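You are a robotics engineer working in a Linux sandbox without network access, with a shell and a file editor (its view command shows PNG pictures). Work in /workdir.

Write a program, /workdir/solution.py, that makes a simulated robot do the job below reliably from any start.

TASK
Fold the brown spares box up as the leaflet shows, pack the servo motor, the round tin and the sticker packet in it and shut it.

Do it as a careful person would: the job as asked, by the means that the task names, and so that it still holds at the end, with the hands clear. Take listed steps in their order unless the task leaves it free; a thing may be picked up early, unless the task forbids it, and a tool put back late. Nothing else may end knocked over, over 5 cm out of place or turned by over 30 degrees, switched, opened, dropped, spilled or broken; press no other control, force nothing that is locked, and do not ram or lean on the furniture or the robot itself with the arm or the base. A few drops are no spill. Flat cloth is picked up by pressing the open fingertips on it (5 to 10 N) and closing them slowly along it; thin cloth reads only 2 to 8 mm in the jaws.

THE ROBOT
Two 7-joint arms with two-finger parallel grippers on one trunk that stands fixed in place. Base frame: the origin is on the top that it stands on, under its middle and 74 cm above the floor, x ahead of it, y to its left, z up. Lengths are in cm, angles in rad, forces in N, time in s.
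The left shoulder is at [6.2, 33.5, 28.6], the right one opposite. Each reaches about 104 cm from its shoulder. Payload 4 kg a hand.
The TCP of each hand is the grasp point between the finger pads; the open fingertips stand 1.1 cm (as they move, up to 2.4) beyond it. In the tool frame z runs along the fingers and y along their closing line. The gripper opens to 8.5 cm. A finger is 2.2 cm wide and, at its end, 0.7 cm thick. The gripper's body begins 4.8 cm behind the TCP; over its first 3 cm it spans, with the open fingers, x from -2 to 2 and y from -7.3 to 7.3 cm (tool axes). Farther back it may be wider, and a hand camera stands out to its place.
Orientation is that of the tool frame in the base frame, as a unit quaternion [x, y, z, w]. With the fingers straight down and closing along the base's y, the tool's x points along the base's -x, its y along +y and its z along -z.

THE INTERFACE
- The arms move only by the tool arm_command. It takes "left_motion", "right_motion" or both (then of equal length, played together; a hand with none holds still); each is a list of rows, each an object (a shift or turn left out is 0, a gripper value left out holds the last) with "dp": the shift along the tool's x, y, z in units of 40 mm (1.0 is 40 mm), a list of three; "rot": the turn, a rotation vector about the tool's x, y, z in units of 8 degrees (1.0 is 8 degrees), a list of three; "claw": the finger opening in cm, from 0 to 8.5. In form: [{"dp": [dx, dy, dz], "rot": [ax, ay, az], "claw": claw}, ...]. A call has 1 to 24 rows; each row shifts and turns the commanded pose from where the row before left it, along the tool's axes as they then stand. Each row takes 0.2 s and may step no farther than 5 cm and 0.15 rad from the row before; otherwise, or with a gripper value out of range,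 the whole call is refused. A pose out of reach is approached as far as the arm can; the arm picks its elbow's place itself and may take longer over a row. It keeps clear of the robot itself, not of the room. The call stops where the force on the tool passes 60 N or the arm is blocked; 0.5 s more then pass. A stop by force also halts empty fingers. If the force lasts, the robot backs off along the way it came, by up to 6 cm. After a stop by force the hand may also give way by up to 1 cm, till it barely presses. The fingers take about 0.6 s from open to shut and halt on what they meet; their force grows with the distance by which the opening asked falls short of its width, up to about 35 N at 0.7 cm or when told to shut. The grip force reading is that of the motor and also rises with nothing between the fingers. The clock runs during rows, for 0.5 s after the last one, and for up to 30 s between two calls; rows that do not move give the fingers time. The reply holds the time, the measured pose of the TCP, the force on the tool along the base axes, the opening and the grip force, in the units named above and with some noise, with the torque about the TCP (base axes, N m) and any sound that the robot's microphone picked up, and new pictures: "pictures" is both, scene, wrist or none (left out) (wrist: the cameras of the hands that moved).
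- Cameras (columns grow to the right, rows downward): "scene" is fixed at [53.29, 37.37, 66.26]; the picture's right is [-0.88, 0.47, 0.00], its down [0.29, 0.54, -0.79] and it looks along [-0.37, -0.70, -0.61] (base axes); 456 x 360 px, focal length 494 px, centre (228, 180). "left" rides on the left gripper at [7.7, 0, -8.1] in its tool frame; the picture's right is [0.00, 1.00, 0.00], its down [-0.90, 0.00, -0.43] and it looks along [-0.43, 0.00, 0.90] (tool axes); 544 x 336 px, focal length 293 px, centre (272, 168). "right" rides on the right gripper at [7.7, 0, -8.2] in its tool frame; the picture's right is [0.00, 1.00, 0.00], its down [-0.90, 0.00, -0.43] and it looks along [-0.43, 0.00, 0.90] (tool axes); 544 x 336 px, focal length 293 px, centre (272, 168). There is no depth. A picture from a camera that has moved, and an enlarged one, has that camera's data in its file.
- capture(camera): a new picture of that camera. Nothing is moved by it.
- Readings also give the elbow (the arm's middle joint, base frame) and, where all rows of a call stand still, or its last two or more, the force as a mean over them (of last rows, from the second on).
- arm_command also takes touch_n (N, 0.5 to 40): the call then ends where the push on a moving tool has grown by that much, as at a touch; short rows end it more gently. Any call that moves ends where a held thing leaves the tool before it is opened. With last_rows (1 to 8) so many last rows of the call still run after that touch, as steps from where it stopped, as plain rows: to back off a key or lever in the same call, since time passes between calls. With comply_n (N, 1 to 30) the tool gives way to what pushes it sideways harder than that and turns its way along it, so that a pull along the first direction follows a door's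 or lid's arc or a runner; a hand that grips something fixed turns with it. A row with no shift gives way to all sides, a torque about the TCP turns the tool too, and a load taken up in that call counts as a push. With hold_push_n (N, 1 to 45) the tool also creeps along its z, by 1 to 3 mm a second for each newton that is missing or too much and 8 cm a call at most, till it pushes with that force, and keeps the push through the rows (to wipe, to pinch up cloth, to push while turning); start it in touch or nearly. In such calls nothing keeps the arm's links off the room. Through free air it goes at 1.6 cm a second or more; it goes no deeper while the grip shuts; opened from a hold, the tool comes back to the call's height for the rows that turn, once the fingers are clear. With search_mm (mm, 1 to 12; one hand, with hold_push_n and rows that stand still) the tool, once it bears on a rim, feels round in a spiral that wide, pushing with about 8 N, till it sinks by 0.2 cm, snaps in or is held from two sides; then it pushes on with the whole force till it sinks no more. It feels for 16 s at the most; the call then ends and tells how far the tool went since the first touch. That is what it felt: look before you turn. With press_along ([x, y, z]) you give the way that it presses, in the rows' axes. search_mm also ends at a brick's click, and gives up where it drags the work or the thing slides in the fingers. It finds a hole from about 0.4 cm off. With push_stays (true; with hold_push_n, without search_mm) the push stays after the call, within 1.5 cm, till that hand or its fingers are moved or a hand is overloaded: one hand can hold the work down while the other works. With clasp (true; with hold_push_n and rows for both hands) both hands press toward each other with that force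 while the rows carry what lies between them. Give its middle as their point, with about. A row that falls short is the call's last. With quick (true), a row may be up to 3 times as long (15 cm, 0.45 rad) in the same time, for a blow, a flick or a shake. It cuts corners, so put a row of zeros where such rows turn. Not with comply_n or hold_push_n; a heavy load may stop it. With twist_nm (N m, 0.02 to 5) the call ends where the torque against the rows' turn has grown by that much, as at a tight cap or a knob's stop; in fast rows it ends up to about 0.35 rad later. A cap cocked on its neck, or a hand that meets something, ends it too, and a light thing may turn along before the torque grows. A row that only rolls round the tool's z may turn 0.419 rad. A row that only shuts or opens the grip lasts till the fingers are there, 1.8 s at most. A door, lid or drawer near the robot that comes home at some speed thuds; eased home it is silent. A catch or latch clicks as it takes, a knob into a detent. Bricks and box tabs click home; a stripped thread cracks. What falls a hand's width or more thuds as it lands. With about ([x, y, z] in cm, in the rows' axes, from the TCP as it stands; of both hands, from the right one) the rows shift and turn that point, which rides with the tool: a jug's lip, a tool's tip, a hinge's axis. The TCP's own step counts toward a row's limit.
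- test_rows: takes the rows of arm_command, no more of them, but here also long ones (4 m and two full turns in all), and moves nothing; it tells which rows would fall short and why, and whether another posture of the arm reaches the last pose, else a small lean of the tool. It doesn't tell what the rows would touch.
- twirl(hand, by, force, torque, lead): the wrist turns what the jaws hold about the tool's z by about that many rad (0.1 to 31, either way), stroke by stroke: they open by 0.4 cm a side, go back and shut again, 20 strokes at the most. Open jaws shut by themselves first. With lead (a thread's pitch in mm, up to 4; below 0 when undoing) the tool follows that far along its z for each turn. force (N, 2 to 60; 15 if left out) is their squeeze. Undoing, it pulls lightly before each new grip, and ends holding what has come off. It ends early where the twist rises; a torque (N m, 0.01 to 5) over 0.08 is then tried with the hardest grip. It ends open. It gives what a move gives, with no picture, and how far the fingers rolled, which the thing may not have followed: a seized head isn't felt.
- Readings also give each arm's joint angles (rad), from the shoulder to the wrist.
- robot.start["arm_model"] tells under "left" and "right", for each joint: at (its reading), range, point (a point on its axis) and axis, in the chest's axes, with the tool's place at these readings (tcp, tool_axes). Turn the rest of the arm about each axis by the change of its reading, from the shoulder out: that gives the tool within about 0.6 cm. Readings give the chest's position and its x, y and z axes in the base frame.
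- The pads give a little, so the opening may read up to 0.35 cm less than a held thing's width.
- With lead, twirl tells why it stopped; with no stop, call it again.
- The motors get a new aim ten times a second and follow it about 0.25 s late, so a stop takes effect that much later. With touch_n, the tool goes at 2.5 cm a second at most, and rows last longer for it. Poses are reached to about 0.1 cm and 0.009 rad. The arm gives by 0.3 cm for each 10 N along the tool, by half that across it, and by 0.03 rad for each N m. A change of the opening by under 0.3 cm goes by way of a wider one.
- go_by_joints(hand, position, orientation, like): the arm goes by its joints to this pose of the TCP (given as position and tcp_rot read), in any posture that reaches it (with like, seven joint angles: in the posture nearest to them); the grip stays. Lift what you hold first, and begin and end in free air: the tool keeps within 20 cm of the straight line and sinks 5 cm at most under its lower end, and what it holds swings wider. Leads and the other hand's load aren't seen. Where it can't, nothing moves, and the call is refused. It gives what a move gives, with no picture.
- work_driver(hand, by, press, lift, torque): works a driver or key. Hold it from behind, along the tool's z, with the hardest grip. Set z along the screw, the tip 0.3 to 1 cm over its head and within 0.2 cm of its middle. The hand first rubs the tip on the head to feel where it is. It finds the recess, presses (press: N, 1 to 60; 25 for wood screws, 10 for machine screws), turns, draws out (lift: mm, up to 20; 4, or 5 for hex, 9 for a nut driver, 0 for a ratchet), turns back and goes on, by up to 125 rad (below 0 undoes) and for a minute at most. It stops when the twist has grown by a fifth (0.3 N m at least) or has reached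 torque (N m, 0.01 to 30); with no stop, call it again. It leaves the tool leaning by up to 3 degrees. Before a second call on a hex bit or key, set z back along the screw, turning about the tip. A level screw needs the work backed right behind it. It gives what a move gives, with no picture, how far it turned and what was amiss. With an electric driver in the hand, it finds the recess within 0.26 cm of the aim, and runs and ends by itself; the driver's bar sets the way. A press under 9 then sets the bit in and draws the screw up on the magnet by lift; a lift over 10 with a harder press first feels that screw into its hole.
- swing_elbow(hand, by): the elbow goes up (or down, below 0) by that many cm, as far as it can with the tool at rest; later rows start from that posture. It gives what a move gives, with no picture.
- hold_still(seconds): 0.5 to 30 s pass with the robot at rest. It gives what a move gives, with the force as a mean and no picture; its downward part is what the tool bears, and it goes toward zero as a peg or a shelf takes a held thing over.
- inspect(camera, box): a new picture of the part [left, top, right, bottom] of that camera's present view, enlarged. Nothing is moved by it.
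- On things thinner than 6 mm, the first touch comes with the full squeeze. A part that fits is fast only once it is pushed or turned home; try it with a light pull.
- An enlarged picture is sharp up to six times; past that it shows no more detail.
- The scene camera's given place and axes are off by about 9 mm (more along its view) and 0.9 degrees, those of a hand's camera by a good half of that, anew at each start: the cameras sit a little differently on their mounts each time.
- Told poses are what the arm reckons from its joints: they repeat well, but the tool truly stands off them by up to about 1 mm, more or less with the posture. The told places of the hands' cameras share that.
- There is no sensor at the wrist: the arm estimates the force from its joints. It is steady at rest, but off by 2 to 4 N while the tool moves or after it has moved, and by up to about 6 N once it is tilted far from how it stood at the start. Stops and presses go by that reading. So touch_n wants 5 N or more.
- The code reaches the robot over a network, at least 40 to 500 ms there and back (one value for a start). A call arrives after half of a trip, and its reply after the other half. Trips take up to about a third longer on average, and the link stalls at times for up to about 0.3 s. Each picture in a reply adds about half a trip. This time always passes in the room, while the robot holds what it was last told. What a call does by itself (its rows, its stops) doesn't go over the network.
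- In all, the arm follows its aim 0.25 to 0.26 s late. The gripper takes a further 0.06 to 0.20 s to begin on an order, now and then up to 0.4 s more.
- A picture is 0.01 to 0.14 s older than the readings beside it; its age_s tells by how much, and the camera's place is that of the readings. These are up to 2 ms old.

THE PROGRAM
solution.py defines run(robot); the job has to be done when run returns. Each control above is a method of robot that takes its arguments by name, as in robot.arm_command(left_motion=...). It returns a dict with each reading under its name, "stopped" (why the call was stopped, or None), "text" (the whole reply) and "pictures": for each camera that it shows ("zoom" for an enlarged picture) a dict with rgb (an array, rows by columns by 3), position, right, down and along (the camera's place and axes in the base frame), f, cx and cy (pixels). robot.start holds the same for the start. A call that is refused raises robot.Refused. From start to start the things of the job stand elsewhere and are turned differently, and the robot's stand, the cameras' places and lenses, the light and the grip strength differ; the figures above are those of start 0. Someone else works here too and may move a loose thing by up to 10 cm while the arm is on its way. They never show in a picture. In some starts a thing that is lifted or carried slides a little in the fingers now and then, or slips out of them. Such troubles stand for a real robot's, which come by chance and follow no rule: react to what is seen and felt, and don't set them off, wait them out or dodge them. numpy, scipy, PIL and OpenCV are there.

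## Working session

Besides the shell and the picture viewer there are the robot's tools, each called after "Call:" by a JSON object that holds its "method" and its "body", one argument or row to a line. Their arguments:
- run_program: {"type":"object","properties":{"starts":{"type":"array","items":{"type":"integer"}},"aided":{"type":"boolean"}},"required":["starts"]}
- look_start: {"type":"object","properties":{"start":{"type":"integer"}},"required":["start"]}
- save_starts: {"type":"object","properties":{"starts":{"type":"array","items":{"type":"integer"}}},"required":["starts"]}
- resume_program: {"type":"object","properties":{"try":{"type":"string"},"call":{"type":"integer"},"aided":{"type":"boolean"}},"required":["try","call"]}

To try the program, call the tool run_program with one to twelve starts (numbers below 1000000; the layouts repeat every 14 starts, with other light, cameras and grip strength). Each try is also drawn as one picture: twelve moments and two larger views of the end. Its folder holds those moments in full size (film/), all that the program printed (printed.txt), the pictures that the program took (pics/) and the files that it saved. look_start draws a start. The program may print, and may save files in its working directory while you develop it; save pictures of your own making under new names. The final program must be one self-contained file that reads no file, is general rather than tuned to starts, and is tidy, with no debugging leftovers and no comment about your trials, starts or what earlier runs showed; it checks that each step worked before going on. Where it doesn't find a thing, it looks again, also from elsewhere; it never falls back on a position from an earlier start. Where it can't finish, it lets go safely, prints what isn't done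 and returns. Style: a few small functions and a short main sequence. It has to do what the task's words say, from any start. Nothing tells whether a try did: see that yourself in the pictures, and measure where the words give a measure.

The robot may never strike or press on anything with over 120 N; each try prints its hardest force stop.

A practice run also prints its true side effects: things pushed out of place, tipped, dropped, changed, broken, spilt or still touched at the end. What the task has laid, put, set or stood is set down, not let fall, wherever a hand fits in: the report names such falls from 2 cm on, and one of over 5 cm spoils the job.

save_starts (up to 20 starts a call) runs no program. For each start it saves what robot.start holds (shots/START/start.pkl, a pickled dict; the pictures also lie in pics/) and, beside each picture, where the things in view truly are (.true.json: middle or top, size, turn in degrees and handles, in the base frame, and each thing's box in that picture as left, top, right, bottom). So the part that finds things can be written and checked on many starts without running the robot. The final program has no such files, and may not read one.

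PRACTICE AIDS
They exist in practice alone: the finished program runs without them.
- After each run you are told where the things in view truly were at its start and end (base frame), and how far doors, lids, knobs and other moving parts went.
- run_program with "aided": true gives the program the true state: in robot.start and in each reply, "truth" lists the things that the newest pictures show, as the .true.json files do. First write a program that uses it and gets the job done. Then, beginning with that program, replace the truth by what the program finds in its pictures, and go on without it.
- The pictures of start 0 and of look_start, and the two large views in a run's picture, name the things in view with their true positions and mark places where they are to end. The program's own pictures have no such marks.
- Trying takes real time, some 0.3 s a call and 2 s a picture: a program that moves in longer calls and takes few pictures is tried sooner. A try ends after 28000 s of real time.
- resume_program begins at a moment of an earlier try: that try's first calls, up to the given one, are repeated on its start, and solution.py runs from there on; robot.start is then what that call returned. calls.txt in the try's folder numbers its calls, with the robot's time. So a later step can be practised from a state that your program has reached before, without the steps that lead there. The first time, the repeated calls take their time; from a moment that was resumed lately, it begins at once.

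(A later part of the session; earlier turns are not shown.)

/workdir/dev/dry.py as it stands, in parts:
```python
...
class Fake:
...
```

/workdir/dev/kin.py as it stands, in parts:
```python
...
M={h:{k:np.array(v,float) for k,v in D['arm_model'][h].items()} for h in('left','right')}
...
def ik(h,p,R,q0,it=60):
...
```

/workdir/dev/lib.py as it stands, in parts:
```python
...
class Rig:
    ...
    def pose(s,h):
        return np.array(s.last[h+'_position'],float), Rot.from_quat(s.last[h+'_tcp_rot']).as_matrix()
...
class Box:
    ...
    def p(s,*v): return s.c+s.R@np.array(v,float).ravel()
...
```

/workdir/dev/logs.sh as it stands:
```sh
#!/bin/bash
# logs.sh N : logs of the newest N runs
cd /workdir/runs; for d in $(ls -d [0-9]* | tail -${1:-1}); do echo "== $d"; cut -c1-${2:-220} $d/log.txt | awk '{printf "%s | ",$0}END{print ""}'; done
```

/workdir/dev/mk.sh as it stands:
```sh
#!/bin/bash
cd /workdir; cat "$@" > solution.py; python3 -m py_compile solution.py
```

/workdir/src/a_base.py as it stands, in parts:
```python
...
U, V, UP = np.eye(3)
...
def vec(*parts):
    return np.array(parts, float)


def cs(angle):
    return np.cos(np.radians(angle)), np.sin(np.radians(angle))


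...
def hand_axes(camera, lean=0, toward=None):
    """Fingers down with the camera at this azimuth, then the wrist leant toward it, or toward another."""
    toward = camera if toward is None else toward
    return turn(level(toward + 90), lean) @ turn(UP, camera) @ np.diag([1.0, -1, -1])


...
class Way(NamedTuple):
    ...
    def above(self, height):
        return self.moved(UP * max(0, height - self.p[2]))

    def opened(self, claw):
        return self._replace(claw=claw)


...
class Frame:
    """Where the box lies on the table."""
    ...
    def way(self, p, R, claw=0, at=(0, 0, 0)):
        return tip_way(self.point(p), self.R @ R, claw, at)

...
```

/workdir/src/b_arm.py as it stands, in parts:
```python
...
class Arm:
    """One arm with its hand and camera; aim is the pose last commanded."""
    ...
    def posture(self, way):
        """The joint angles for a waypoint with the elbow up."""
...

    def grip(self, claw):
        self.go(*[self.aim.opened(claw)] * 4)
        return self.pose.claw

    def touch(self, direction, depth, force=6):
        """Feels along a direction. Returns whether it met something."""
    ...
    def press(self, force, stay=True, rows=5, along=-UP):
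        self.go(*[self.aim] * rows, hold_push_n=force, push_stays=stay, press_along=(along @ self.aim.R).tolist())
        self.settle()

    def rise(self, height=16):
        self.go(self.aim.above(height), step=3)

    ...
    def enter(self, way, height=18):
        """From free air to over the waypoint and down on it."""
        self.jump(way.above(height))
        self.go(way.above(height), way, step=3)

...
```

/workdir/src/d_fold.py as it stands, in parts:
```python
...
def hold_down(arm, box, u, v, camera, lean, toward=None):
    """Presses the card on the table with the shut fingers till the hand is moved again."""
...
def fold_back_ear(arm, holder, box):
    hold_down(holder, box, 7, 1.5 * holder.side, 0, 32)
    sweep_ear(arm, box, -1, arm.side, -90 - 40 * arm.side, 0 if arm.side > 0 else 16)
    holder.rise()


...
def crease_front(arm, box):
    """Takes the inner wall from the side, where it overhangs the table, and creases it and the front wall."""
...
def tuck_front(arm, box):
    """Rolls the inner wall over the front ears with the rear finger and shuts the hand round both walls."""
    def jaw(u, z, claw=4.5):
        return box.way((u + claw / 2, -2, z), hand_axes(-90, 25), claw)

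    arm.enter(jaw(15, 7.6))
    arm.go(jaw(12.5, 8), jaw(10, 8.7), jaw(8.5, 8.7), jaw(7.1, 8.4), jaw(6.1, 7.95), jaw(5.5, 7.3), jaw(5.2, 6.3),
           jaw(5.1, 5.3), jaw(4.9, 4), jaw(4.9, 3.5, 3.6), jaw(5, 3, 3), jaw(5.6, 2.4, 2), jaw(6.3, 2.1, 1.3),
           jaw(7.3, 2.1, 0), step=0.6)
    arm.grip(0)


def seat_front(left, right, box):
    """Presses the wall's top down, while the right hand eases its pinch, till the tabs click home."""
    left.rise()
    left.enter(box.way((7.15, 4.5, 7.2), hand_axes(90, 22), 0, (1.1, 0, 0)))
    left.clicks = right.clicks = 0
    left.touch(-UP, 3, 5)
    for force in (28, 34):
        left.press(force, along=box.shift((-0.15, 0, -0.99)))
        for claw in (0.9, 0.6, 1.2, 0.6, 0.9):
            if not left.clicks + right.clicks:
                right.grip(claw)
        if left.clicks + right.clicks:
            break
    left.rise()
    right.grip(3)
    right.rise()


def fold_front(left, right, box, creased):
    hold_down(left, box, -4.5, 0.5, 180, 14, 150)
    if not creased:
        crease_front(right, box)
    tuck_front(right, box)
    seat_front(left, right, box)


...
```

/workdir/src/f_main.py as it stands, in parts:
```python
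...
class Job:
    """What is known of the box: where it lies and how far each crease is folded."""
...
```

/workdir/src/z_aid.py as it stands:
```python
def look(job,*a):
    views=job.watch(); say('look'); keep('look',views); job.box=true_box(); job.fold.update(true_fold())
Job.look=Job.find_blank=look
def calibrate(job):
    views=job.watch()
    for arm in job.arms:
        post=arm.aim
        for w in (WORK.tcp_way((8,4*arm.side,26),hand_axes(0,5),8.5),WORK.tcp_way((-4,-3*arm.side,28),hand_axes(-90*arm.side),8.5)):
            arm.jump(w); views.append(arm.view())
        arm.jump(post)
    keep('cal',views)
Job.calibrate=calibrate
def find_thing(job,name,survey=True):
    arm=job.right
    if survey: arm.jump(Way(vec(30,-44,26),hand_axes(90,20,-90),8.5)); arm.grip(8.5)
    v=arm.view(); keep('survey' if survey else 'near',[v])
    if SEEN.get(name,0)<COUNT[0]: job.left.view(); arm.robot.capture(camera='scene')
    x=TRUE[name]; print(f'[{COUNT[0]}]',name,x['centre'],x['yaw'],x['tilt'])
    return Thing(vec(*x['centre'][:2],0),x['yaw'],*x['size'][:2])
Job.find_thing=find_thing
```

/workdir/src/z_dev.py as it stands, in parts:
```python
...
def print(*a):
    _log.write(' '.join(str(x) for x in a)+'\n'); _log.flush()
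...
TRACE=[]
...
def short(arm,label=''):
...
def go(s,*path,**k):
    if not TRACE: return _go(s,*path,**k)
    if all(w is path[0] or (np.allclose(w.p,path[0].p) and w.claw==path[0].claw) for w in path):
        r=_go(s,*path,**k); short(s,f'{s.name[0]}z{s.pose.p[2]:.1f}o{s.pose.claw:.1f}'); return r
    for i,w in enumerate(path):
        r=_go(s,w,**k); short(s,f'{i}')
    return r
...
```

Call:
{"method": "resume_program", "body": {
  "try": "039_start0",
  "call": 184,
  "aided": true
}}

```text
start 0: the program ran to its end; ended at 576 s after 29 calls; force stops 0; side effects: none; picture: runs/040_start0/film.png
truly, at the start (base frame, cm): brown spares box middle [29.2, -21.8, 0.1], turned 103.0 degrees; servo motor middle [27.0, -43.4, 1.0], turned 102.0 degrees; brown spares box inside top [29.0, -21.9, 0.2], turned 103.0 degrees; round tin middle [38.1, -45.8, 1.0], turned -90.0 degrees; sticker packet middle [18.7, -44.9, 0.9], turned 147.0 degrees; brown spares box right front ear middle [36.7, -9.1, 0.1], turned to -0.0 degrees (shut 90.0, open 0.0); brown spares box inner wall middle [44.6, -18.3, 0.1], turned to -0.0 degrees (shut 90.0, open 0.0); brown spares box wall top middle [41.8, -18.9, 0.1], turned to -0.0 degrees (shut 90.0, open 0.0); brown spares box left front ear middle [41.4, -30.0, 0.1], turned to -0.0 degrees (shut 90.0, open 0.0); brown spares box front wall middle [39.0, -19.6, 0.1], turned to -0.0 degrees (shut 90.0, open 0.0); brown spares box left side middle [31.5, -32.3, 0.1], turned to -0.0 degrees (shut 90.0, open 0.0); brown spares box right side middle [26.8, -11.3, 0.1], turned to -0.0 degrees (shut 90.0, open 0.0); brown spares box left back ear middle [21.7, -34.5, 0.1], turned to 0.0 degrees (shut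 90.0, open 0.0)
truly, at the end (base frame, cm): brown spares box middle [35.2, -17.2, 0.1], turned 92.0 degrees; servo motor middle [27.0, -43.4, 1.0], turned 102.0 degrees; brown spares box inside top [35.0, -17.2, 0.2], turned 92.0 degrees; round tin middle [38.1, -45.8, 1.0], turned -90.0 degrees; sticker packet middle [18.7, -44.9, 0.9], turned 147.0 degrees; brown spares box left side middle [35.4, -25.3, 2.8], turned to 89.2 degrees (shut 90.0, open 0.0); brown spares box right side middle [34.9, -9.0, 2.8], turned to 89.2 degrees (shut 90.0, open 0.0); brown spares box left back ear middle [28.3, -22.7, 2.8], turned to 93.9 degrees (shut 90.0, open 0.0); brown spares box right back ear middle [27.9, -12.1, 2.8], turned to 93.2 degrees (shut 90.0, open 0.0); brown spares box wall top middle [42.4, -17.0, 5.4], turned to 86.5 degrees (shut 90.0, open 0.0); brown spares box inner wall middle [42.1, -17.0, 2.8], turned to 92.7 degrees (shut 90.0, open 0.0); brown spares box left lid wing middle [15.2, -27.6, 0.1], turned to 0.1 degrees (shut 90.0, open 0.0); brown spares box front wall middle [42.6, -16.9, 2.8], turned to 89.5 degrees (shut 90.0, open 0.0); brown spares box back wall middle [25.1, -17.5, 0.1], turned to -0.0 degrees (shut 90.0, open 0.0); brown spares box right lid wing middle [14.7, -8.0, 0.1], turned to 0.1 degrees (shut 90.0, open 0.0); red t-shirt middle [22.5, 24.8, 2.6], its own corners (two of the hem, then the upper outer ends) [[28.0, 27.1, 0.6], [25.4, 22.4, 0.2], [21.6, 28.1, 0.1], [22.6, 10.2, 0.7]], the middle of its top edge [18.5, 21.0, 0.2], 20% lying open
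truly, parts that move: brown spares box right front ear turns from 90 (shut) to 0 (open) degrees: -0 at the start, -18.2 to 161.2 on the way, 89.6 at the end; brown spares box inner wall turns from 90 (shut) to 0 (open) degrees: -0 at the start, -0 to 127.1 on the way, 92.7 at the end; brown spares box wall top turns from 90 (shut) to 0 (open) degrees: -0 at the start, -0 to 87.8 on the way, 86.5 at the end; brown spares box left front ear turns from 90 (shut) to 0 (open) degrees: -0 at the start, -22 to 159.1 on the way, 89.6 at the end; brown spares box front wall turns from 90 (shut) to 0 (open) degrees: -0 at the start, -0.1 to 90.5 on the way, 89.5 at the end; brown spares box left side turns from 90 (shut) to 0 (open) degrees: -0 at the start, -0 to 146.9 on the way, 89.2 at the end; brown spares box right side turns from 90 (shut) to 0 (open) degrees: -0 at the start, -0 to 145.6 on the way, 89.2 at the end; brown spares box left back ear turns from 90 (shut) to 0 (open) degrees: 0 at the start, -22 to 159.7 on the way, 93.9 at the end
```

```bash
cd /workdir; dev/logs.sh 1
```

```text
== 040_start0
free z4.30 o0.64 S+=89 S-=90 FE+=90 FE-=90 BE+=93 BE-=94 FW=90 WT=54 IW=125 x=34.9 y=-16.9 az=1.0 tilt=1.0 F[ 3. -4.  1.] | touch z8.14 o0.00  | grip z4.29 o0.83 WT=50 y=-17.1 az=2.0 tilt=0.0  | press15 z7.94 o0.00 WT=74 IW=103 F[-2.  1. 15.] | [17] lost |   [17] heard: click, click | grip z4.31 o0.67 WT=88 IW=93 BW=-2 tilt=1.0  | [29] look [ 35.2 -17.2   1.9] BW=-0  | 
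```

```bash
cd /workdir; tail -5 runs/039_start5/calls.txt; cat dev/kin.py | head -70; cat > /tmp/t.py <<'E'
import sys; sys.path.insert(0,'/workdir/dev')
from dry import *
np.set_printoptions(precision=2,suppress=True)
print(kin.M['right']['range'].T)
f=Fake(); job=Job(f); arm=job.right
across, along = vec(-0.766, -0.643), vec(0.643, -0.766)
for box in (Frame(34.5,-17.1,-2.2),Frame(35,-16.6,1.3)):
  for lean in (16,22,28):
    for angle,claw in ((-31,8.5),(-19,8.5),(16,5.5)):
        c,s=cs(angle); p = vec(7.21, 8.2) + 5.3 * vec(c, -s) + 0.1 * vec(s, c) -1.1* along+across*claw/2
        w=box.way((-p[0],-p[1],.7),hand_axes(-50,lean),claw)
        out=[]
        for ww in (w.above(15),w):
            q,e,_=kin.ik('right',ww.p,ww.R,arm.posture(ww)); r=kin.M['right']['range']; m=np.minimum(q-r[:,0],r[:,1]-q); out.append(f'j{m.argmin()} {m.min():.2f} e{e:.2f}')
        print(box.pose,lean,angle,out)
E
python3 /tmp/t.py
```

```text
95 268.2 s arm_command
96 278.7 s go_by_joints
97 280.7 s arm_command
98 281.0 s capture
99 281.4 s capture
import sys; sys.path.insert(0,'/workdir/dev')
from lib import *
from builtins import print
D=pickle.load(open('/workdir/shots/0/start.pkl','rb')); CH=A(0,0,28.58)
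M={h:{k:np.array(v,float) for k,v in D['arm_model'][h].items()} for h in('left','right')}
def fk(h,q):
    m=M[h]; R=np.eye(3); t=CH.copy(); pts=[];axs=[]
    for i in range(7):
        p=R@m['point'][i]+t; a=R@unit(m['axis'][i]); pts.append(p);axs.append(a)
        Q=Rot.from_rotvec(a*(q[i]-m['at'][i])).as_matrix(); R=Q@R; t=Q@(t-p)+p
    U,_,V=np.linalg.svd(R@m['tool_axes'].T)
    return R@m['tcp']+t,U@V,np.array(pts),np.array(axs)
def ik(h,p,R,q0,it=60):
    q=np.array(q0,float); lim=M[h]['range']
    for k in range(it):
        x,Q,pts,axs=fk(h,q)
        e=np.r_[(p-x)/30,Rot.from_matrix(R@Q.T).as_rotvec()]
        J=np.vstack([np.cross(axs,x-pts).T/30,axs.T])
        Ji=J.T@np.linalg.inv(J@J.T+1e-4*np.eye(6))
        g=np.zeros(7); g[2]=-q[2]*0.3
        mid=lim.mean(1); half=(lim[:,1]-lim[:,0])/2; u=(q-mid)/half; g-=np.sign(u)*np.maximum(abs(u)-0.85,0)*3
        dq=Ji@e+(np.eye(7)-Ji@J)@g*(k<it-10)
        q=np.clip(q+dq/max(1,np.abs(dq).max()/0.3),lim[:,0],lim[:,1])
    x,Q,pts,axs=fk(h,q)
    return q,np.linalg.norm(p-x)+10*Rot.from_matrix(R@Q.T).magnitude(),pts
def solve(h,p,R):
    best=None
    for j7 in (-2.2,0,2.2):
        q0=M[h]['at'].copy(); q0[6]=j7; q0[2]=q0[4]=0; q0[0]=0.9 if h=='left' else 0.5; q0[3]=1.5
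        q,e,pts=ik(h,p,R,q0)
        s=e*10+abs(q[2])+abs(q[6])*0.1
        if best is None or s<best[0]: best=(s,q,e,pts)
    return best[1:]
def spheres(p,R,o):
    r=reach(o); S=[]
    for sg in(-1,1):
        S+=[(0,sg*(o/2+0.35),r-0.6,0.9),(0,sg*(o/2+0.5),r-2.2,1.2),(0,sg*(o/2+1.0),r-4,1.5),(0,sg*(3.0+o*0.28),-3.7,1.9),(0,sg*(4.6+o*0.08),-6.2,2.0),(6,sg*3,-13.6,2.2)]
    S+=[(0,0,-7.5,3.7),(0,0,-11,3.8),(0,0,-15,3.8),(0,0,-19,3.8),(0,0,-23,3.8),(0,0,-27,4.2),(0,0,-31,5),(-3.6,0,-8.7,2.1),(7.8,0,-8.8,2.1),(5.5,0,-13.6,2.4)]
    S=np.array(S); return S[:,:3]@R.T+p,S[:,3]
def arm_spheres(pts):
    C=[];r=[]
    for a,b,ra in((pts[1],pts[3],4.8),(pts[3],pts[5],4.2),(pts[1]*A(1,1,0),pts[1],4.7)):
        for t in np.linspace(0,1,9): C.append(a+(b-a)*t); r.append(ra)
    return np.array(C),np.array(r)
def clear(a,b): return (np.linalg.norm(a[0][:,None]-b[0][None],axis=2)-a[1][:,None]-b[1][None]).min()
def body(h,w):
    q,e,pts=solve(h,w[0],w[1]); s=spheres(*w); a=arm_spheres(pts)
    return q,e,(np.vstack([s[0],a[0]]),np.r_[s[1],a[1]])
POLE=(np.array([(0,0,z) for z in range(0,90,3)],float),np.array([6 if z<13 else 2.5 for z in range(0,90,3)],float))
def check(h,path,other=None,label=''):
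    ob=None
    if other is not None:
        oh='left' if h=='right' else 'right'; q,e,ob=body(oh,other); print(label,'holder',oh,q.round(1),f'e={e:.2f}')
    for w in path:
        q,e,b=body(h,w)
        print(label,'  ',h,w[0].round(1),q.round(1),f'e={e:.2f}',f'other {clear(b,ob):.1f}' if ob else '',f'pole {clear(b,POLE):.1f}')
if __name__=='__main__':
    print(fk('left',[1.265,0.845,0.143,1.553,-0.157,0.756,2.084])[:2])
    print(solve('left',A(25.9,-15.9,2.56),hand_axes(180))[:2])
    print(solve('right',A(33,-16,2.56),hand_axes(180))[:2])
    for h in('left','right'):
        for cam in (0,90,180,270): print(h,cam,solve(h,A(33,-16,2.56),hand_axes(cam))[:2])
def track(h,q,path,pull=0.0):
    q=np.array(q,float); out=[]; lim=M[h]['range']
    for w in path:
        p0,R0,_,_=fk(h,q); rv=Rot.from_matrix(w[1]@R0.T).as_rotvec(); n=int(max(np.linalg.norm(w[0]-p0)/2,np.linalg.norm(rv)/0.08))+1
        for i in range(n):
            p=p0+(w[0]-p0)*(i+1)/n; R=Rot.from_rotvec(rv*(i+1)/n).as_matrix()@R0
            for k in range(3):
                x,Q,pts,axs=fk(h,q)
[[-3.05 -2.2  -3.05  0.03 -3.05 -2.04 -3.05]
 [ 3.05  2.2   3.05  2.53  3.05  2.04  3.05]]
[ 34.5 -17.1  -2.2] 16 -31 ['j3 0.20 e0.00', 'j3 0.05 e0.00']
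[ 34.5 -17.1  -2.2] 16 -19 ['j3 0.18 e0.00', 'j3 0.04 e0.00']
[ 34.5 -17.1  -2.2] 16 16 ['j3 0.16 e0.00', 'j3 0.02 e0.00']
[ 34.5 -17.1  -2.2] 22 -31 ['j3 0.24 e0.00', 'j3 0.12 e0.00']
[ 34.5 -17.1  -2.2] 22 -19 ['j3 0.22 e0.00', 'j3 0.10 e0.00']
[ 34.5 -17.1  -2.2] 22 16 ['j3 0.19 e0.00', 'j3 0.07 e0.00']
[ 34.5 -17.1  -2.2] 28 -31 ['j3 0.28 e0.00', 'j3 0.18 e0.00']
[ 34.5 -17.1  -2.2] 28 -19 ['j3 0.26 e0.00', 'j3 0.16 e0.00']
[ 34.5 -17.1  -2.2] 28 16 ['j3 0.23 e0.00', 'j3 0.13 e0.00']
[ 35.  -16.6   1.3] 16 -31 ['j3 0.24 e0.00', 'j3 0.10 e0.00']
[ 35.  -16.6   1.3] 16 -19 ['j3 0.22 e0.00', 'j3 0.09 e0.00']
[ 35.  -16.6   1.3] 16 16 ['j3 0.20 e0.00', 'j3 0.06 e0.00']
[ 35.  -16.6   1.3] 22 -31 ['j3 0.28 e0.00', 'j3 0.16 e0.00']
[ 35.  -16.6   1.3] 22 -19 ['j3 0.26 e0.00', 'j3 0.15 e0.00']
[ 35.  -16.6   1.3] 22 16 ['j3 0.23 e0.00', 'j3 0.11 e0.00']
[ 35.  -16.6   1.3] 28 -31 ['j3 0.33 e0.00', 'j3 0.23 e0.00']
[ 35.  -16.6   1.3] 28 -19 ['j3 0.31 e0.00', 'j3 0.21 e0.00']
[ 35.  -16.6   1.3] 28 16 ['j3 0.27 e0.00', 'j3 0.18 e0.00']
```

```bash
cd /workdir; cat > /tmp/t.py <<'E'
import sys; sys.path.insert(0,'/workdir/dev')
from dry import *
np.set_printoptions(precision=2,suppress=True)
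f=Fake(); job=Job(f); arm=job.left
for box in (Frame(34.5,-17.1,-2.2),Frame(35,-16.6,1.3)):
  for cam,lean,tow in ((0,32,0),(0,32,15),(0,28,25),(20,32,20),(0,25,30)):
        R=hand_axes(cam,lean,tow); w=box.way((7,1.5,1.3),R,0,-np.sign(R[2].round(2)) * vec(1.1, 0.7, 0))
        out=[]
        for ww in (w.above(18),w):
            q,e,_=kin.ik('left',ww.p,ww.R,arm.posture(ww)); r=kin.M['left']['range']; m=np.minimum(q-r[:,0],r[:,1]-q); out.append(f'j{m.argmin()} {m.min():.2f} e{e:.2f} {q}')
        print(box.pose,cam,lean,tow,out)
E
python3 /tmp/t.py
```

```text
[ 34.5 -17.1  -2.2] 0 32 0 ['j5 0.00 e4.66 [ 0.76  1.34  0.04  0.04 -0.48  2.04 -0.89]', 'j5 0.26 e0.00 [ 0.75  1.37 -0.02  0.41 -0.35  1.78 -0.72]']
[ 34.5 -17.1  -2.2] 0 32 15 ['j5 0.25 e0.00 [ 0.71  1.11 -0.04  0.55 -0.43  1.8  -0.72]', 'j5 0.50 e0.00 [ 0.72  1.25  0.    0.71 -0.44  1.54 -0.59]']
[ 34.5 -17.1  -2.2] 0 28 25 ['j5 0.47 e0.00 [ 0.72  0.97  0.    0.82 -0.44  1.57 -0.64]', 'j5 0.73 e0.00 [ 0.72  1.13  0.    0.95 -0.45  1.31 -0.51]']
[ 34.5 -17.1  -2.2] 20 32 20 ['j5 0.33 e0.00 [ 0.7   1.05  0.    0.69 -0.47  1.71 -1.01]', 'j5 0.59 e0.00 [ 0.7   1.2   0.    0.82 -0.47  1.45 -0.88]']
[ 34.5 -17.1  -2.2] 0 25 30 ['j5 0.57 e0.00 [ 0.74  0.91  0.    0.92 -0.41  1.47 -0.62]', 'j5 0.84 e0.00 [ 0.74  1.07  0.    1.06 -0.44  1.2  -0.5 ]']
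[ 35.  -16.6   1.3] 0 32 0 ['j5 0.04 e0.00 [ 0.72  1.23 -0.07  0.3  -0.35  2.   -0.87]', 'j5 0.34 e0.00 [ 0.73  1.32  0.    0.53 -0.38  1.7  -0.73]']
[ 35.  -16.6   1.3] 0 32 15 ['j5 0.31 e0.00 [ 0.7   1.06  0.    0.66 -0.46  1.74 -0.72]', 'j5 0.56 e0.00 [ 0.7   1.21  0.    0.8  -0.46  1.48 -0.6 ]']
[ 35.  -16.6   1.3] 0 28 25 ['j5 0.52 e0.00 [ 0.7   0.94  0.    0.89 -0.45  1.52 -0.66]', 'j5 0.78 e0.00 [ 0.7   1.1   0.    1.02 -0.47  1.27 -0.53]']
[ 35.  -16.6   1.3] 20 32 20 ['j5 0.39 e0.00 [ 0.68  1.01  0.    0.77 -0.48  1.65 -1.02]', 'j5 0.64 e0.00 [ 0.68  1.17  0.    0.9  -0.49  1.4  -0.89]']
[ 35.  -16.6   1.3] 0 25 30 ['j5 0.62 e0.00 [ 0.72  0.88  0.    0.99 -0.42  1.43 -0.65]', 'j5 0.88 e0.00 [ 0.72  1.05  0.    1.11 -0.46  1.16 -0.52]']
```

```bash
cd /workdir; python3 - <<'E'
s=open('src/d_fold.py').read()
s=s.replace("hold_down(holder, box, 7, 1.5 * holder.side, 0, 32)","hold_down(holder, box, 7, 1.5 * holder.side, 20 * holder.side, 32)")
old=s[s.index("def seat_front"):s.index("def fold_front(")]
new='''def seat_front(left, right, box):
    """Presses the wall's top down, while the right hand eases and renews its pinch, till the tabs click home."""
    left.rise()
    left.enter(box.way((7.2, 4.5, 7.2), hand_axes(0)))
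    left.clicks = right.clicks = 0
    left.touch(-UP, 3, 5)
    for force, claw in ((18, 0.8), (25, 0.9), (32, 1.2), (40, 0.9), (40, 1.4)):
        right.grip(claw, 1)
        left.press(force)
        right.grip(0.6, 2)
        if left.clicks + right.clicks:
            break
    left.rise()
    right.grip(3)
    right.rise()


'''
s=s.replace(old,new)
s=s.replace("jaw(7.3, 2.1, 0), step=0.6)","jaw(7.4, 2.1, 0), step=0.6)")
open('src/d_fold.py','w').write(s)
s=open('src/b_arm.py').read()
s=s.replace('''    def grip(self, claw):
        self.go(*[self.aim.opened(claw)] * 4)''','''    def grip(self, claw, rows=3):
        self.go(*[self.aim.opened(claw)] * rows)''')
open('src/b_arm.py','w').write(s)
E
cat > /tmp/t.py <<'E'
import pickle,numpy as np
for i in range(14):
    D=pickle.load(open(f'/workdir/shots/{i}/start.pkl','rb'))
    print(i,D['chest position'],np.round(D['chest axes'][0],3),np.round(D['arm_model']['left']['point'][1],1),np.round(D['arm_model']['right']['point'][1],1),[round(D['pictures'][c]['f']) for c in ('scene','left','right')],np.round(D['pictures']['scene']['position']))
E
python3 /tmp/t.py; dev/mk.sh src/[a-f]_*.py src/z_dev.py src/z_aid.py
```

```text
0 [-0.0, 0.01, 28.57] [1. 0. 0.] [ 6.2 33.5  0. ] [  5.9 -33.5   0. ] [494, 293, 293] [53. 37. 66.]
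1 [-0.01, 0.01, 28.59] [ 1. -0.  0.] [ 6.4 33.4  0. ] [  5.9 -33.5   0. ] [451, 293, 293] [ 59. -41. 134.]
2 [0.0, -0.01, 28.58] [ 1. -0.  0.] [ 6.3 33.4  0. ] [  6.  -33.5   0. ] [404, 293, 293] [58. 34. 71.]
3 [-0.01, 0.01, 28.59] [ 1. -0.  0.] [ 6.4 33.3  0. ] [  5.9 -33.5   0. ] [376, 293, 293] [60. 28. 76.]
4 [-0.01, -0.0, 28.58] [ 1. -0.  0.] [ 6.4 33.4  0. ] [  5.8 -33.5   0. ] [310, 293, 293] [ 39. -29. 105.]
5 [-0.01, 0.01, 28.58] [ 1. -0.  0.] [ 6.4 33.3  0. ] [  5.8 -33.5   0. ] [494, 293, 293] [ 95.  75. 123.]
6 [0.01, -0.01, 28.59] [ 1. -0.  0.] [ 6.4 33.4  0. ] [  6.  -33.5   0. ] [494, 293, 293] [ 85. -99.  97.]
7 [0.01, -0.01, 28.58] [1. 0. 0.] [ 6.3 33.4  0. ] [  5.9 -33.5   0. ] [172, 293, 293] [-12.  -5.  79.]
8 [-0.01, 0.01, 28.57] [ 1. -0.  0.] [ 6.1 33.5  0. ] [  6.4 -33.4   0. ] [494, 293, 293] [ 57. 115.  85.]
9 [-0.0, -0.01, 28.6] [ 1. -0.  0.] [ 6.4 33.3  0. ] [  5.8 -33.5   0. ] [380, 293, 293] [59. 36. 65.]
10 [0.01, 0.0, 28.59] [ 1. -0.  0.] [ 6.4 33.4  0. ] [  5.7 -33.5   0. ] [423, 293, 293] [ 34. -20. 104.]
11 [-0.01, -0.01, 28.56] [ 1. -0.  0.] [ 6.4 33.4  0. ] [  6.  -33.5   0. ] [436, 293, 293] [40. 46. 58.]
12 [-0.0, -0.01, 28.56] [ 1. -0.  0.] [ 6.4 33.3  0. ] [  6.  -33.5   0. ] [422, 293, 293] [54. 51. 37.]
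13 [-0.01, 0.0, 28.57] [1. 0. 0.] [ 6.4 33.4  0. ] [  6.  -33.5   0. ] [494, 293, 293] [55. 86. 48.]
```

Call:
{"method": "run_program", "body": {
  "starts": [0,5],
  "aided": true
}}

```text
start 0: the program ran to its end; ended at 936 s after 331 calls; force stops 0; side effects: none; picture: runs/041_start0/film.png
truly, at the start (base frame, cm): brown spares box middle [29.2, -21.8, 0.1], turned 103.0 degrees; servo motor middle [27.0, -43.4, 1.0], turned 102.0 degrees; brown spares box inside top [29.0, -21.9, 0.2], turned 103.0 degrees; round tin middle [38.1, -45.8, 1.0], turned -90.0 degrees; sticker packet middle [18.7, -44.9, 0.9], turned 147.0 degrees; brown spares box right front ear middle [36.7, -9.1, 0.1], turned to -0.0 degrees (shut 90.0, open 0.0); brown spares box inner wall middle [44.6, -18.3, 0.1], turned to -0.0 degrees (shut 90.0, open 0.0); brown spares box wall top middle [41.8, -18.9, 0.1], turned to -0.0 degrees (shut 90.0, open 0.0); brown spares box left front ear middle [41.4, -30.0, 0.1], turned to -0.0 degrees (shut 90.0, open 0.0); brown spares box front wall middle [39.0, -19.6, 0.1], turned to -0.0 degrees (shut 90.0, open 0.0); brown spares box left side middle [31.5, -32.3, 0.1], turned to -0.0 degrees (shut 90.0, open 0.0); brown spares box right side middle [26.8, -11.3, 0.1], turned to -0.0 degrees (shut 90.0, open 0.0); brown spares box left back ear middle [21.7, -34.5, 0.1], turned to 0.0 degrees (shut 90.0, open 0.0)
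truly, at the end (base frame, cm): brown spares box left lid wing middle [37.2, -24.8, 3.4], turned to 95.4 degrees (shut 90.0, open 0.0); brown spares box left side middle [37.4, -25.4, 2.8], turned to 89.2 degrees (shut 90.0, open 0.0); brown spares box right lid wing middle [36.9, -9.6, 3.4], turned to 93.1 degrees (shut 90.0, open 0.0); brown spares box right side middle [37.1, -9.2, 2.8], turned to 90.3 degrees (shut 90.0, open 0.0); brown spares box lid middle [36.7, -17.3, 5.4], turned to 92.2 degrees (shut 90.0, open 0.0); brown spares box back wall middle [29.7, -17.4, 2.8], turned to 87.8 degrees (shut 90.0, open 0.0); brown spares box wall top middle [44.5, -17.1, 5.4], turned to 88.3 degrees (shut 90.0, open 0.0); brown spares box lid flap middle [43.9, -17.1, 3.2], turned to 87.6 degrees (shut 90.0, open 0.0); brown spares box inner wall middle [44.2, -17.1, 2.8], turned to 90.9 degrees (shut 90.0, open 0.0); brown spares box front wall middle [44.7, -17.1, 2.8], turned to 89.5 degrees (shut 90.0, open 0.0); red t-shirt middle [22.5, 24.8, 2.6], its own corners (two of the hem, then the upper outer ends) [[28.0, 27.1, 0.6], [25.4, 22.4, 0.2], [21.6, 28.1, 0.1], [22.6, 10.2, 0.7]], the middle of its top edge [18.5, 21.0, 0.2], 20% lying open
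truly, parts that move: brown spares box right front ear turns from 90 (shut) to 0 (open) degrees: -0 at the start, -17.2 to 160.5 on the way, 89.6 at the end; brown spares box inner wall turns from 90 (shut) to 0 (open) degrees: -0 at the start, -0 to 125.5 on the way, 90.9 at the end; brown spares box wall top turns from 90 (shut) to 0 (open) degrees: -0 at the start, -0 to 90 on the way, 88.3 at the end; brown spares box left front ear turns from 90 (shut) to 0 (open) degrees: -0 at the start, -21.5 to 157.9 on the way, 89.6 at the end; brown spares box front wall turns from 90 (shut) to 0 (open) degrees: -0 at the start, -0.1 to 90.5 on the way, 89.5 at the end; brown spares box left side turns from 90 (shut) to 0 (open) degrees: -0 at the start, -0 to 146.7 on the way, 89.2 at the end; brown spares box right side turns from 90 (shut) to 0 (open) degrees: -0 at the start, -0 to 145.2 on the way, 90.3 at the end; brown spares box left back ear turns from 90 (shut) to 0 (open) degrees: 0 at the start, -21.5 to 159.7 on the way, 89.5 at the end

start 5: the program ran to its end; ended at 807 s after 298 calls; force stops 0; side effects: none; picture: runs/041_start5/film.png
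truly, at the start (base frame, cm): brown spares box middle [26.9, -21.1, 0.1], turned 82.0 degrees; servo motor middle [38.7, -40.2, 1.0], turned 166.0 degrees; brown spares box inside top [26.7, -21.1, 0.2], turned 82.0 degrees; round tin middle [30.8, -41.7, 1.0], turned 123.0 degrees; sticker packet middle [21.2, -39.7, 0.9], turned 115.0 degrees; brown spares box right front ear middle [38.4, -11.8, 0.1], turned to -0.0 degrees (shut 90.0, open 0.0); brown spares box right side middle [28.3, -10.4, 0.1], turned to -0.0 degrees (shut 90.0, open 0.0); brown spares box front wall middle [36.9, -22.4, 0.1], turned to -0.0 degrees (shut 90.0, open 0.0); brown spares box wall top middle [39.8, -22.8, 0.1], turned to -0.0 degrees (shut 90.0, open 0.0); brown spares box right back ear middle [18.3, -9.1, 0.1], turned to 0.0 degrees (shut 90.0, open 0.0); brown spares box inner wall middle [42.6, -23.2, 0.1], turned to -0.0 degrees (shut 90.0, open 0.0); brown spares box left front ear middle [35.5, -33.1, 0.1], turned to -0.0 degrees (shut 90.0, open 0.0); brown spares box back wall middle [16.8, -19.7, 0.1], turned to -0.0 degrees (shut 90.0, open 0.0); brown spares box left side middle [25.4, -31.7, 0.1], turned to -0.0 degrees (shut 90.0, open 0.0); brown spares box right lid wing middle [8.1, -8.6, 0.1], turned to 0.0 degrees (shut 90.0, open 0.0)
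truly, at the end (base frame, cm): brown spares box middle [37.8, -17.3, 0.1], turned 84.0 degrees; servo motor middle [38.7, -40.2, 1.0], turned 166.0 degrees; brown spares box inside top [37.6, -17.2, 0.2], turned 84.0 degrees; round tin middle [30.8, -41.7, 1.0], turned 123.0 degrees; sticker packet middle [21.2, -39.7, 0.9], turned 115.0 degrees; brown spares box left side middle [36.9, -25.8, 2.7], turned to 80.4 degrees (shut 90.0, open 0.0); brown spares box left back ear middle [30.1, -22.3, 3.2], turned to 92.4 degrees (shut 90.0, open 0.0); brown spares box right back ear middle [31.2, -11.2, 2.8], turned to 93.0 degrees (shut 90.0, open 0.0); brown spares box right side middle [38.6, -9.1, 2.8], turned to 88.1 degrees (shut 90.0, open 0.0); brown spares box left front ear middle [44.4, -23.6, 3.2], turned to 89.4 degrees (shut 90.0, open 0.0); brown spares box right lid wing middle [18.6, -5.5, 0.1], turned to 0.1 degrees (shut 90.0, open 0.0); brown spares box right front ear middle [45.2, -12.7, 2.8], turned to 95.6 degrees (shut 90.0, open 0.0); brown spares box left lid wing middle [16.7, -25.0, 0.1], turned to 0.0 degrees (shut 90.0, open 0.0); brown spares box back wall middle [27.7, -16.3, 0.1], turned to 0.0 degrees (shut 90.0, open 0.0); brown spares box lid middle [18.0, -15.3, 0.1], turned to -0.0 degrees (shut 90.0, open 0.0); brown spares box inner wall middle [50.2, -18.5, 3.4], turned to 10.2 degrees (shut 90.0, open 0.0)
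truly, parts that move: brown spares box right front ear turns from 90 (shut) to 0 (open) degrees: -0 at the start, -19.9 to 161.8 on the way, 95.6 at the end; brown spares box right side turns from 90 (shut) to 0 (open) degrees: -0 at the start, -0 to 146.2 on the way, 88.1 at the end; brown spares box front wall turns from 90 (shut) to 0 (open) degrees: -0 at the start, -5.3 to 37.7 on the way, 2 at the end; brown spares box wall top turns from 90 (shut) to 0 (open) degrees: -0 at the start, -0 to 146.7 on the way, 84.2 at the end; brown spares box right back ear turns from 90 (shut) to 0 (open) degrees: 0 at the start, -19.9 to 158.6 on the way, 93 at the end; brown spares box inner wall turns from 90 (shut) to 0 (open) degrees: -0 at the start, -0 to 26.1 on the way, 10.2 at the end; brown spares box left front ear turns from 90 (shut) to 0 (open) degrees: -0 at the start, -19.8 to 159.6 on the way, 89.4 at the end; brown spares box back wall turns from 90 (shut) to 0 (open) degrees: -0 at the start, -4.5 to 0.3 on the way, 0 at the end
```

```bash
cd /workdir; dev/logs.sh 2
```

```text
== 041_start0
[8] look [ 29.2 -21.8  12.9]  | [13] lost | [19] look [ 35.3 -16.6   4.3]  | [25] lost | [30] look [ 35.1 -16.4   1.8]  | [62] look [ 35.1 -16.4   1.9] S+=87 FE+=-5 BE+=-5  | [82] look [ 35.2 -16.5   1.9] S-=88 FE-=-9 BE-=-9  | [99] look [ 35.2 -16.5   1.9] S+=78 BE+=94  | [116] look [ 35.3 -16.5   1.2] S-=78 BE-=94  | [133] look [ 35.3 -16.6   1.1] FE+=95  | [150] look [ 35.3 -16.6   1.1] FE-=93  | [165] look [ 35.3 -16.7   1.1] S+=88 S-=88  |   [189] heard: click, click | [200] look [ 35.6 -17.    1.1] S+=89 FE+=90 FE-=90 FW=90 WT=89 IW=90  | [218] raised [ 36.8 -16.9   1.7] BW=76 LID=13  | [225] wing+ [ 36.6 -16.9   1.7] BW=79 LID=11 W+=94  | [237] wing- [ 36.6 -16.9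   1.2] W-=96  | [256] look [ 36.7 -16.9   1. ] BW=32 LID=-0 FL=59  | [259] servo motor [27.0, -43.4, 1.0] 102.0 0 | [262] servo motor [27.0, -43.4, 1.0] 102.0 0 | [271] servo motor [33.4, -20.3, 1.2] -180.0 0 | [274] round tin [38.1, -45.8, 1.0] -90.0 0 | [277] round tin [38.1, -45.8, 1.0] -90.0 0 | [286] round tin [39.6, -16.8, 1.2] -67.0 0 | [289] sticker packet [18.7, -44.9, 0.9] 147.0 0 | [292] sticker packet [18.7, -44.9, 0.9] 147.0 0 | [302] sticker packet [33.2, -14.1, 1.1] -179.0 0 | [306] look [ 36.9 -17.4   0.9]  | [319] lost | [331] look [ 37.2 -17.3   1. ] BE+=90 BE-=90 BW=88 LID=92 FL=88  | 
== 041_start5
[8] look [ 26.9 -21.1  -7.9]  | [18] look [ 34.3 -17.6  -3.1]  | [24] lost | [29] look [ 34.6 -17.   -1.1]  | [61] look [ 34.6 -17.1  -1.1] S+=87 FE+=-8 BE+=-8  | [81] look [ 34.7 -17.1  -1.1] S-=87 FE-=-8 BE-=-8  | [98] look [ 34.8 -17.1  -1.1] S+=78 BE+=94  | [115] look [ 34.9 -17.2  -1.1] S-=78 BE-=93  | [132] look [ 34.9 -17.3  -1.2] FE+=96  | [149] look [ 34.9 -17.4  -1.2] FE-=94  | [164] look [ 34.9 -17.4  -1.9] S+=88 S-=88  |   [195] F left [-4.  8. 40.] [ 42.6 -13.5   7.5] |   [196] F left [-4.  8. 40.] [ 42.6 -13.5   7.5] |   [197] F left [-4.  8. 39.] [ 42.6 -13.5   7.5] |   [198] F left [-5.  8. 40.] [ 42.6 -13.5   7.5] |   [199] F left [-5.  9. 39.] [ 42.6 -13.5   7.5] | [208] look [ 37.2 -18.   -3.1] S-=83 FW=12 WT=86 IW=11  |   [240] F left [-6.  7. 42.] [ 44.9 -14.4   7.5] |   [242] F left [ 8.  3. 40.] [ 46.  -14.4   7.3] |   [243] F left [ 4.  5. 42.] [ 45.7 -14.4   7.4] | [244] lost | [253] look [ 37.7 -17.7  -4.8] S-=78 FW=1  |   [284] F left [ 6.  4. 39.] [ 46.7 -14.2   7.3] |   [285] F left [ 1.  7. 42.] [ 46.2 -14.2   7.4] |   [287] F left [13.  4. 40.] [ 47.1 -14.2   7.1] |   [288] F left [ 5.  6. 42.] [ 46.5 -14.2   7.3] | [289] lost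 | [298] look [ 37.8 -17.3  -5.9] S-=80 FE-=89 WT=84  | Not done: the front wall would not fold | 
```

```bash
cd /workdir; sed -n 164,186p runs/041_start5/calls.txt | tr '\n' ';'; cat > src/z_x.py <<'E'
def mark(arm,label):
    TRACE[:]=['right','scene']; short(arm,f'{label} z{arm.pose.p[2]:.2f} o{arm.pose.claw:.2f}'); TRACE[:]=[]
_run0=Arm.run
def run1(s,ways,**k):
    r=_run0(s,ways,**k)
    if s.name=='right': mark(s,f'n{len(ways)}')
    return r
def do_job(job):
    left,right=job.arms
    box=Frame(34.9,-17.4,-1.9)
    hold_down(left, box, -4.5, 0.5, 180, 14, 150)
    Arm.run=run1
    crease_front(right, box)
    tuck_front(right, box)
E
dev/mk.sh src/[a-f]_*.py src/z_dev.py src/z_aid.py src/z_x.py
```

```text
164 470.6 s capture;165 483.4 s go_by_joints;166 485.4 s arm_command;167 487.6 s arm_command;168 489.4 s arm_command;169 493.7 s go_by_joints;170 495.6 s arm_command;171 501.2 s arm_command;172 503.7 s arm_command;173 507.5 s hold_still;174 512.0 s arm_command;175 513.2 s arm_command;176 515.9 s go_by_joints;177 517.4 s arm_command;178 522.9 s arm_command;179 525.5 s arm_command;180 526.8 s arm_command;181 528.6 s arm_command;182 537.3 s go_by_joints;183 538.8 s arm_command;184 541.8 s arm_command;185 543.2 s arm_command;186 545.0 s arm_command;
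```

Call:
{"method": "resume_program", "body": {
  "try": "041_start5",
  "call": 164,
  "aided": true
}}

```text
start 5: the program ran to its end; ended at 537 s after 36 calls; force stops 0; side effects: spares is still touched; spares front is still touched; spares inner is still touched; picture: runs/042_start5/film.png
truly, at the start (base frame, cm): brown spares box middle [26.9, -21.1, 0.1], turned 82.0 degrees; servo motor middle [38.7, -40.2, 1.0], turned 166.0 degrees; brown spares box inside top [26.7, -21.1, 0.2], turned 82.0 degrees; round tin middle [30.8, -41.7, 1.0], turned 123.0 degrees; sticker packet middle [21.2, -39.7, 0.9], turned 115.0 degrees; brown spares box right front ear middle [38.4, -11.8, 0.1], turned to -0.0 degrees (shut 90.0, open 0.0); brown spares box right side middle [28.3, -10.4, 0.1], turned to -0.0 degrees (shut 90.0, open 0.0); brown spares box front wall middle [36.9, -22.4, 0.1], turned to -0.0 degrees (shut 90.0, open 0.0); brown spares box wall top middle [39.8, -22.8, 0.1], turned to -0.0 degrees (shut 90.0, open 0.0); brown spares box right back ear middle [18.3, -9.1, 0.1], turned to 0.0 degrees (shut 90.0, open 0.0); brown spares box inner wall middle [42.6, -23.2, 0.1], turned to -0.0 degrees (shut 90.0, open 0.0); brown spares box left front ear middle [35.5, -33.1, 0.1], turned to -0.0 degrees (shut 90.0, open 0.0); brown spares box back wall middle [16.8, -19.7, 0.1], turned to -0.0 degrees (shut 90.0, open 0.0); brown spares box left side middle [25.4, -31.7, 0.1], turned to -0.0 degrees (shut 90.0, open 0.0); brown spares box right lid wing middle [8.1, -8.6, 0.1], turned to 0.0 degrees (shut 90.0, open 0.0)
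truly, at the end (base frame, cm): brown spares box middle [35.0, -17.7, 0.1], turned 89.0 degrees; servo motor middle [38.7, -40.2, 1.0], turned 166.0 degrees; brown spares box inside top [34.9, -17.7, 0.2], turned 89.0 degrees; sticker packet middle [21.2, -39.7, 0.9], turned 115.0 degrees; brown spares box left front ear middle [42.1, -23.1, 2.8], turned to 90.0 degrees (shut 90.0, open 0.0); brown spares box wall top middle [42.3, -17.9, 5.5], turned to 55.2 degrees (shut 90.0, open 0.0); brown spares box inner wall middle [42.1, -17.9, 3.1], turned to 124.4 degrees (shut 90.0, open 0.0); brown spares box front wall middle [42.5, -17.9, 2.8], turned to 90.5 degrees (shut 90.0, open 0.0); brown spares box right back ear middle [28.1, -12.2, 2.8], turned to 93.4 degrees (shut 90.0, open 0.0); brown spares box back wall middle [24.9, -17.5, 0.1], turned to 0.1 degrees (shut 90.0, open 0.0); brown spares box right front ear middle [42.4, -12.7, 2.8], turned to 90.0 degrees (shut 90.0, open 0.0); brown spares box right side middle [35.2, -9.6, 2.8], turned to 88.8 degrees (shut 90.0, open 0.0); brown spares box left side middle [34.8, -25.9, 2.8], turned to 88.8 degrees (shut 90.0, open 0.0); brown spares box lid middle [15.2, -17.2, 0.1], turned to -0.1 degrees (shut 90.0, open 0.0); brown spares box right lid wing middle [15.1, -7.4, 0.1], turned to 0.1 degrees (shut 90.0, open 0.0); brown spares box lid flap middle [5.9, -17.0, 0.1], turned to 0.0 degrees (shut 90.0, open 0.0)
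truly, parts that move: brown spares box right front ear turns from 90 (shut) to 0 (open) degrees: -0 at the start, -19.9 to 161.8 on the way, 90 at the end; brown spares box right side turns from 90 (shut) to 0 (open) degrees: -0 at the start, -0 to 146.2 on the way, 88.8 at the end; brown spares box front wall turns from 90 (shut) to 0 (open) degrees: -0 at the start, -0.1 to 90.5 on the way, 90.5 at the end; brown spares box wall top turns from 90 (shut) to 0 (open) degrees: -0 at the start, -0 to 55.2 on the way, 55.2 at the end; brown spares box right back ear turns from 90 (shut) to 0 (open) degrees: 0 at the start, -19.9 to 158.6 on the way, 93.4 at the end; brown spares box inner wall turns from 90 (shut) to 0 (open) degrees: -0 at the start, -0 to 124.9 on the way, 124.4 at the end; brown spares box left front ear turns from 90 (shut) to 0 (open) degrees: -0 at the start, -19.8 to 159.6 on the way, 90 at the end; brown spares box back wall turns from 90 (shut) to 0 (open) degrees: -0 at the start, -0.1 to 0.1 on the way, 0.1 at the end
```

```bash
cd /workdir; dev/logs.sh 1; ls runs/042*/pics/*right.png | tr '\n' ' '
```

```text
== 042_start5
n6 z3.10 o4.48 S+=88 S-=88 FE+=96 FE-=94 BE+=94 BE-=93 x=34.9 y=-17.6 az=-2.0  | n24 z6.68 o0.19 FW=33 WT=20 IW=29  | n9 z6.11 o0.19 IW=72 y=-17.8 F[5. 2. 2.] | n19 z12.82 o3.50 FW=36 WT=9 IW=40 az=-1.0  | n2 z18.02 o3.50  | n4 z9.62 o4.48  | n24 z7.31 o4.52 FW=86 WT=20 IW=94  | n9 z4.53 o0.65 FE+=90 FE-=90 FW=90 WT=55 IW=125 F[-0. -0.  7.] | n3 z4.51 o0.65 F[-0. -0.  7.] | 
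runs/042_start5/pics/202_right.png runs/042_start5/pics/212_right.png runs/042_start5/pics/215_right.png runs/042_start5/pics/218_right.png runs/042_start5/pics/222_right.png runs/042_start5/pics/225_right.png runs/042_start5/pics/229_right.png runs/042_start5/pics/232_right.png runs/042_start5/pics/235_right.png runs/042_start5/pics/238_right.png 
```

```bash
cd /workdir; ls runs/041_start5/film; cat > src/z_x.py <<'E'
def mark(arm,label):
    TRACE[:]=['right','left','scene']; short(arm,f'{label} z{arm.pose.p[2]:.2f} o{arm.pose.claw:.2f}'); TRACE[:]=[]
def do_job(job):
    mark(job.right,'r'); mark(job.left,'l'); print(job.right.pose.p,job.left.pose.p)
E
dev/mk.sh src/[a-f]_*.py src/z_dev.py src/z_aid.py src/z_x.py
```

```text
00_0s.png
01_34s.png
02_62s.png
03_106s.png
04_155s.png
05_206s.png
06_256s.png
07_321s.png
08_399s.png
09_551s.png
10_684s.png
11_807s.png
```

Call:
{"method": "resume_program", "body": {
  "try": "041_start5",
  "call": 172,
  "aided": true
}}

```text
start 5: the program ran to its end; ended at 509 s after 8 calls; force stops 0; side effects: spares is still touched; spares inner is still touched; picture: runs/043_start5/film.png
truly, at the start (base frame, cm): brown spares box middle [26.9, -21.1, 0.1], turned 82.0 degrees; servo motor middle [38.7, -40.2, 1.0], turned 166.0 degrees; brown spares box inside top [26.7, -21.1, 0.2], turned 82.0 degrees; round tin middle [30.8, -41.7, 1.0], turned 123.0 degrees; sticker packet middle [21.2, -39.7, 0.9], turned 115.0 degrees; brown spares box right front ear middle [38.4, -11.8, 0.1], turned to -0.0 degrees (shut 90.0, open 0.0); brown spares box right side middle [28.3, -10.4, 0.1], turned to -0.0 degrees (shut 90.0, open 0.0); brown spares box front wall middle [36.9, -22.4, 0.1],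 turned to -0.0 degrees (shut 90.0, open 0.0); brown spares box wall top middle [39.8, -22.8, 0.1], turned to -0.0 degrees (shut 90.0, open 0.0); brown spares box right back ear middle [18.3, -9.1, 0.1], turned to 0.0 degrees (shut 90.0, open 0.0); brown spares box inner wall middle [42.6, -23.2, 0.1], turned to -0.0 degrees (shut 90.0, open 0.0); brown spares box left front ear middle [35.5, -33.1, 0.1], turned to -0.0 degrees (shut 90.0, open 0.0); brown spares box back wall middle [16.8, -19.7, 0.1], turned to -0.0 degrees (shut 90.0, open 0.0); brown spares box left side middle [25.4, -31.7, 0.1], turned to -0.0 degrees (shut 90.0, open 0.0); brown spares box right lid wing middle [8.1, -8.6, 0.1], turned to 0.0 degrees (shut 90.0, open 0.0)
truly, at the end (base frame, cm): brown spares box middle [34.9, -17.6, 0.1], turned 88.0 degrees; brown spares box inside top [34.8, -17.6, 0.2], turned 88.0 degrees; round tin middle [30.8, -41.7, 1.0], turned 123.0 degrees; sticker packet middle [21.2, -39.7, 0.9], turned 115.0 degrees; brown spares box left front ear middle [41.8, -23.1, 2.8], turned to 94.0 degrees (shut 90.0, open 0.0); brown spares box right back ear middle [28.0, -12.0, 2.8], turned to 93.5 degrees (shut 90.0, open 0.0); brown spares box left back ear middle [27.7, -22.8, 2.8], turned to 93.2 degrees (shut 90.0, open 0.0); brown spares box back wall middle [24.8, -17.3, 0.1], turned to 0.1 degrees (shut 90.0, open 0.0); brown spares box inner wall middle [45.2, -17.9, 6.1], turned to 25.6 degrees (shut 90.0, open 0.0); brown spares box wall top middle [46.6, -17.9, 3.6], turned to 57.2 degrees (shut 90.0, open 0.0); brown spares box front wall middle [44.5, -17.9, 1.7], turned to 37.7 degrees (shut 90.0, open 0.0); brown spares box right side middle [35.2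, -9.4, 2.8], turned to 88.0 degrees (shut 90.0, open 0.0); brown spares box left side middle [34.7, -25.8, 2.8], turned to 88.0 degrees (shut 90.0, open 0.0); brown spares box right front ear middle [42.0, -12.5, 2.8], turned to 95.5 degrees (shut 90.0, open 0.0); brown spares box lid middle [15.1, -17.0, 0.1], turned to -0.1 degrees (shut 90.0, open 0.0); brown spares box right lid wing middle [15.0, -7.2, 0.1], turned to 0.1 degrees (shut 90.0, open 0.0)
truly, parts that move: brown spares box right front ear turns from 90 (shut) to 0 (open) degrees: -0 at the start, -0 to 95.6 on the way, 95.5 at the end; brown spares box right side turns from 90 (shut) to 0 (open) degrees: -0 at the start, -0 to 88.1 on the way, 88 at the end; brown spares box front wall turns from 90 (shut) to 0 (open) degrees: -0 at the start, -0 to 37.7 on the way, 37.7 at the end; brown spares box wall top turns from 90 (shut) to 0 (open) degrees: -0 at the start, -0 to 57.2 on the way, 57.2 at the end; brown spares box right back ear turns from 90 (shut) to 0 (open) degrees: 0 at the start, 0 to 93.5 on the way, 93.5 at the end; brown spares box inner wall turns from 90 (shut) to 0 (open) degrees: -0 at the start, -0 to 26.1 on the way, 25.6 at the end; brown spares box left front ear turns from 90 (shut) to 0 (open) degrees: -0 at the start, -0 to 94 on the way, 94 at the end; brown spares box back wall turns from 90 (shut) to 0 (open) degrees: -0 at the start, -0.1 to 0.1 on the way, 0.1 at the end
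```

```bash
cd /workdir; dev/logs.sh 1; ls runs/043*/pics/*.png | tr '\n' ' '
```

```text
== 043_start5
r z6.01 o0.68 S+=88 S-=88 FE+=96 FE-=94 BE+=94 BE-=93 FW=38 WT=57 IW=26 x=34.9 y=-17.6 az=-2.0  | l z2.67 o0.00 F[-2.  3. 15.] | [ 44.9 -25.3   6. ] [ 31.1 -17.4   2.7] | 
runs/043_start5/pics/216_right.png runs/043_start5/pics/217_left.png runs/043_start5/pics/218_scene.png runs/043_start5/pics/219_right.png runs/043_start5/pics/220_left.png runs/043_start5/pics/221_scene.png 
```

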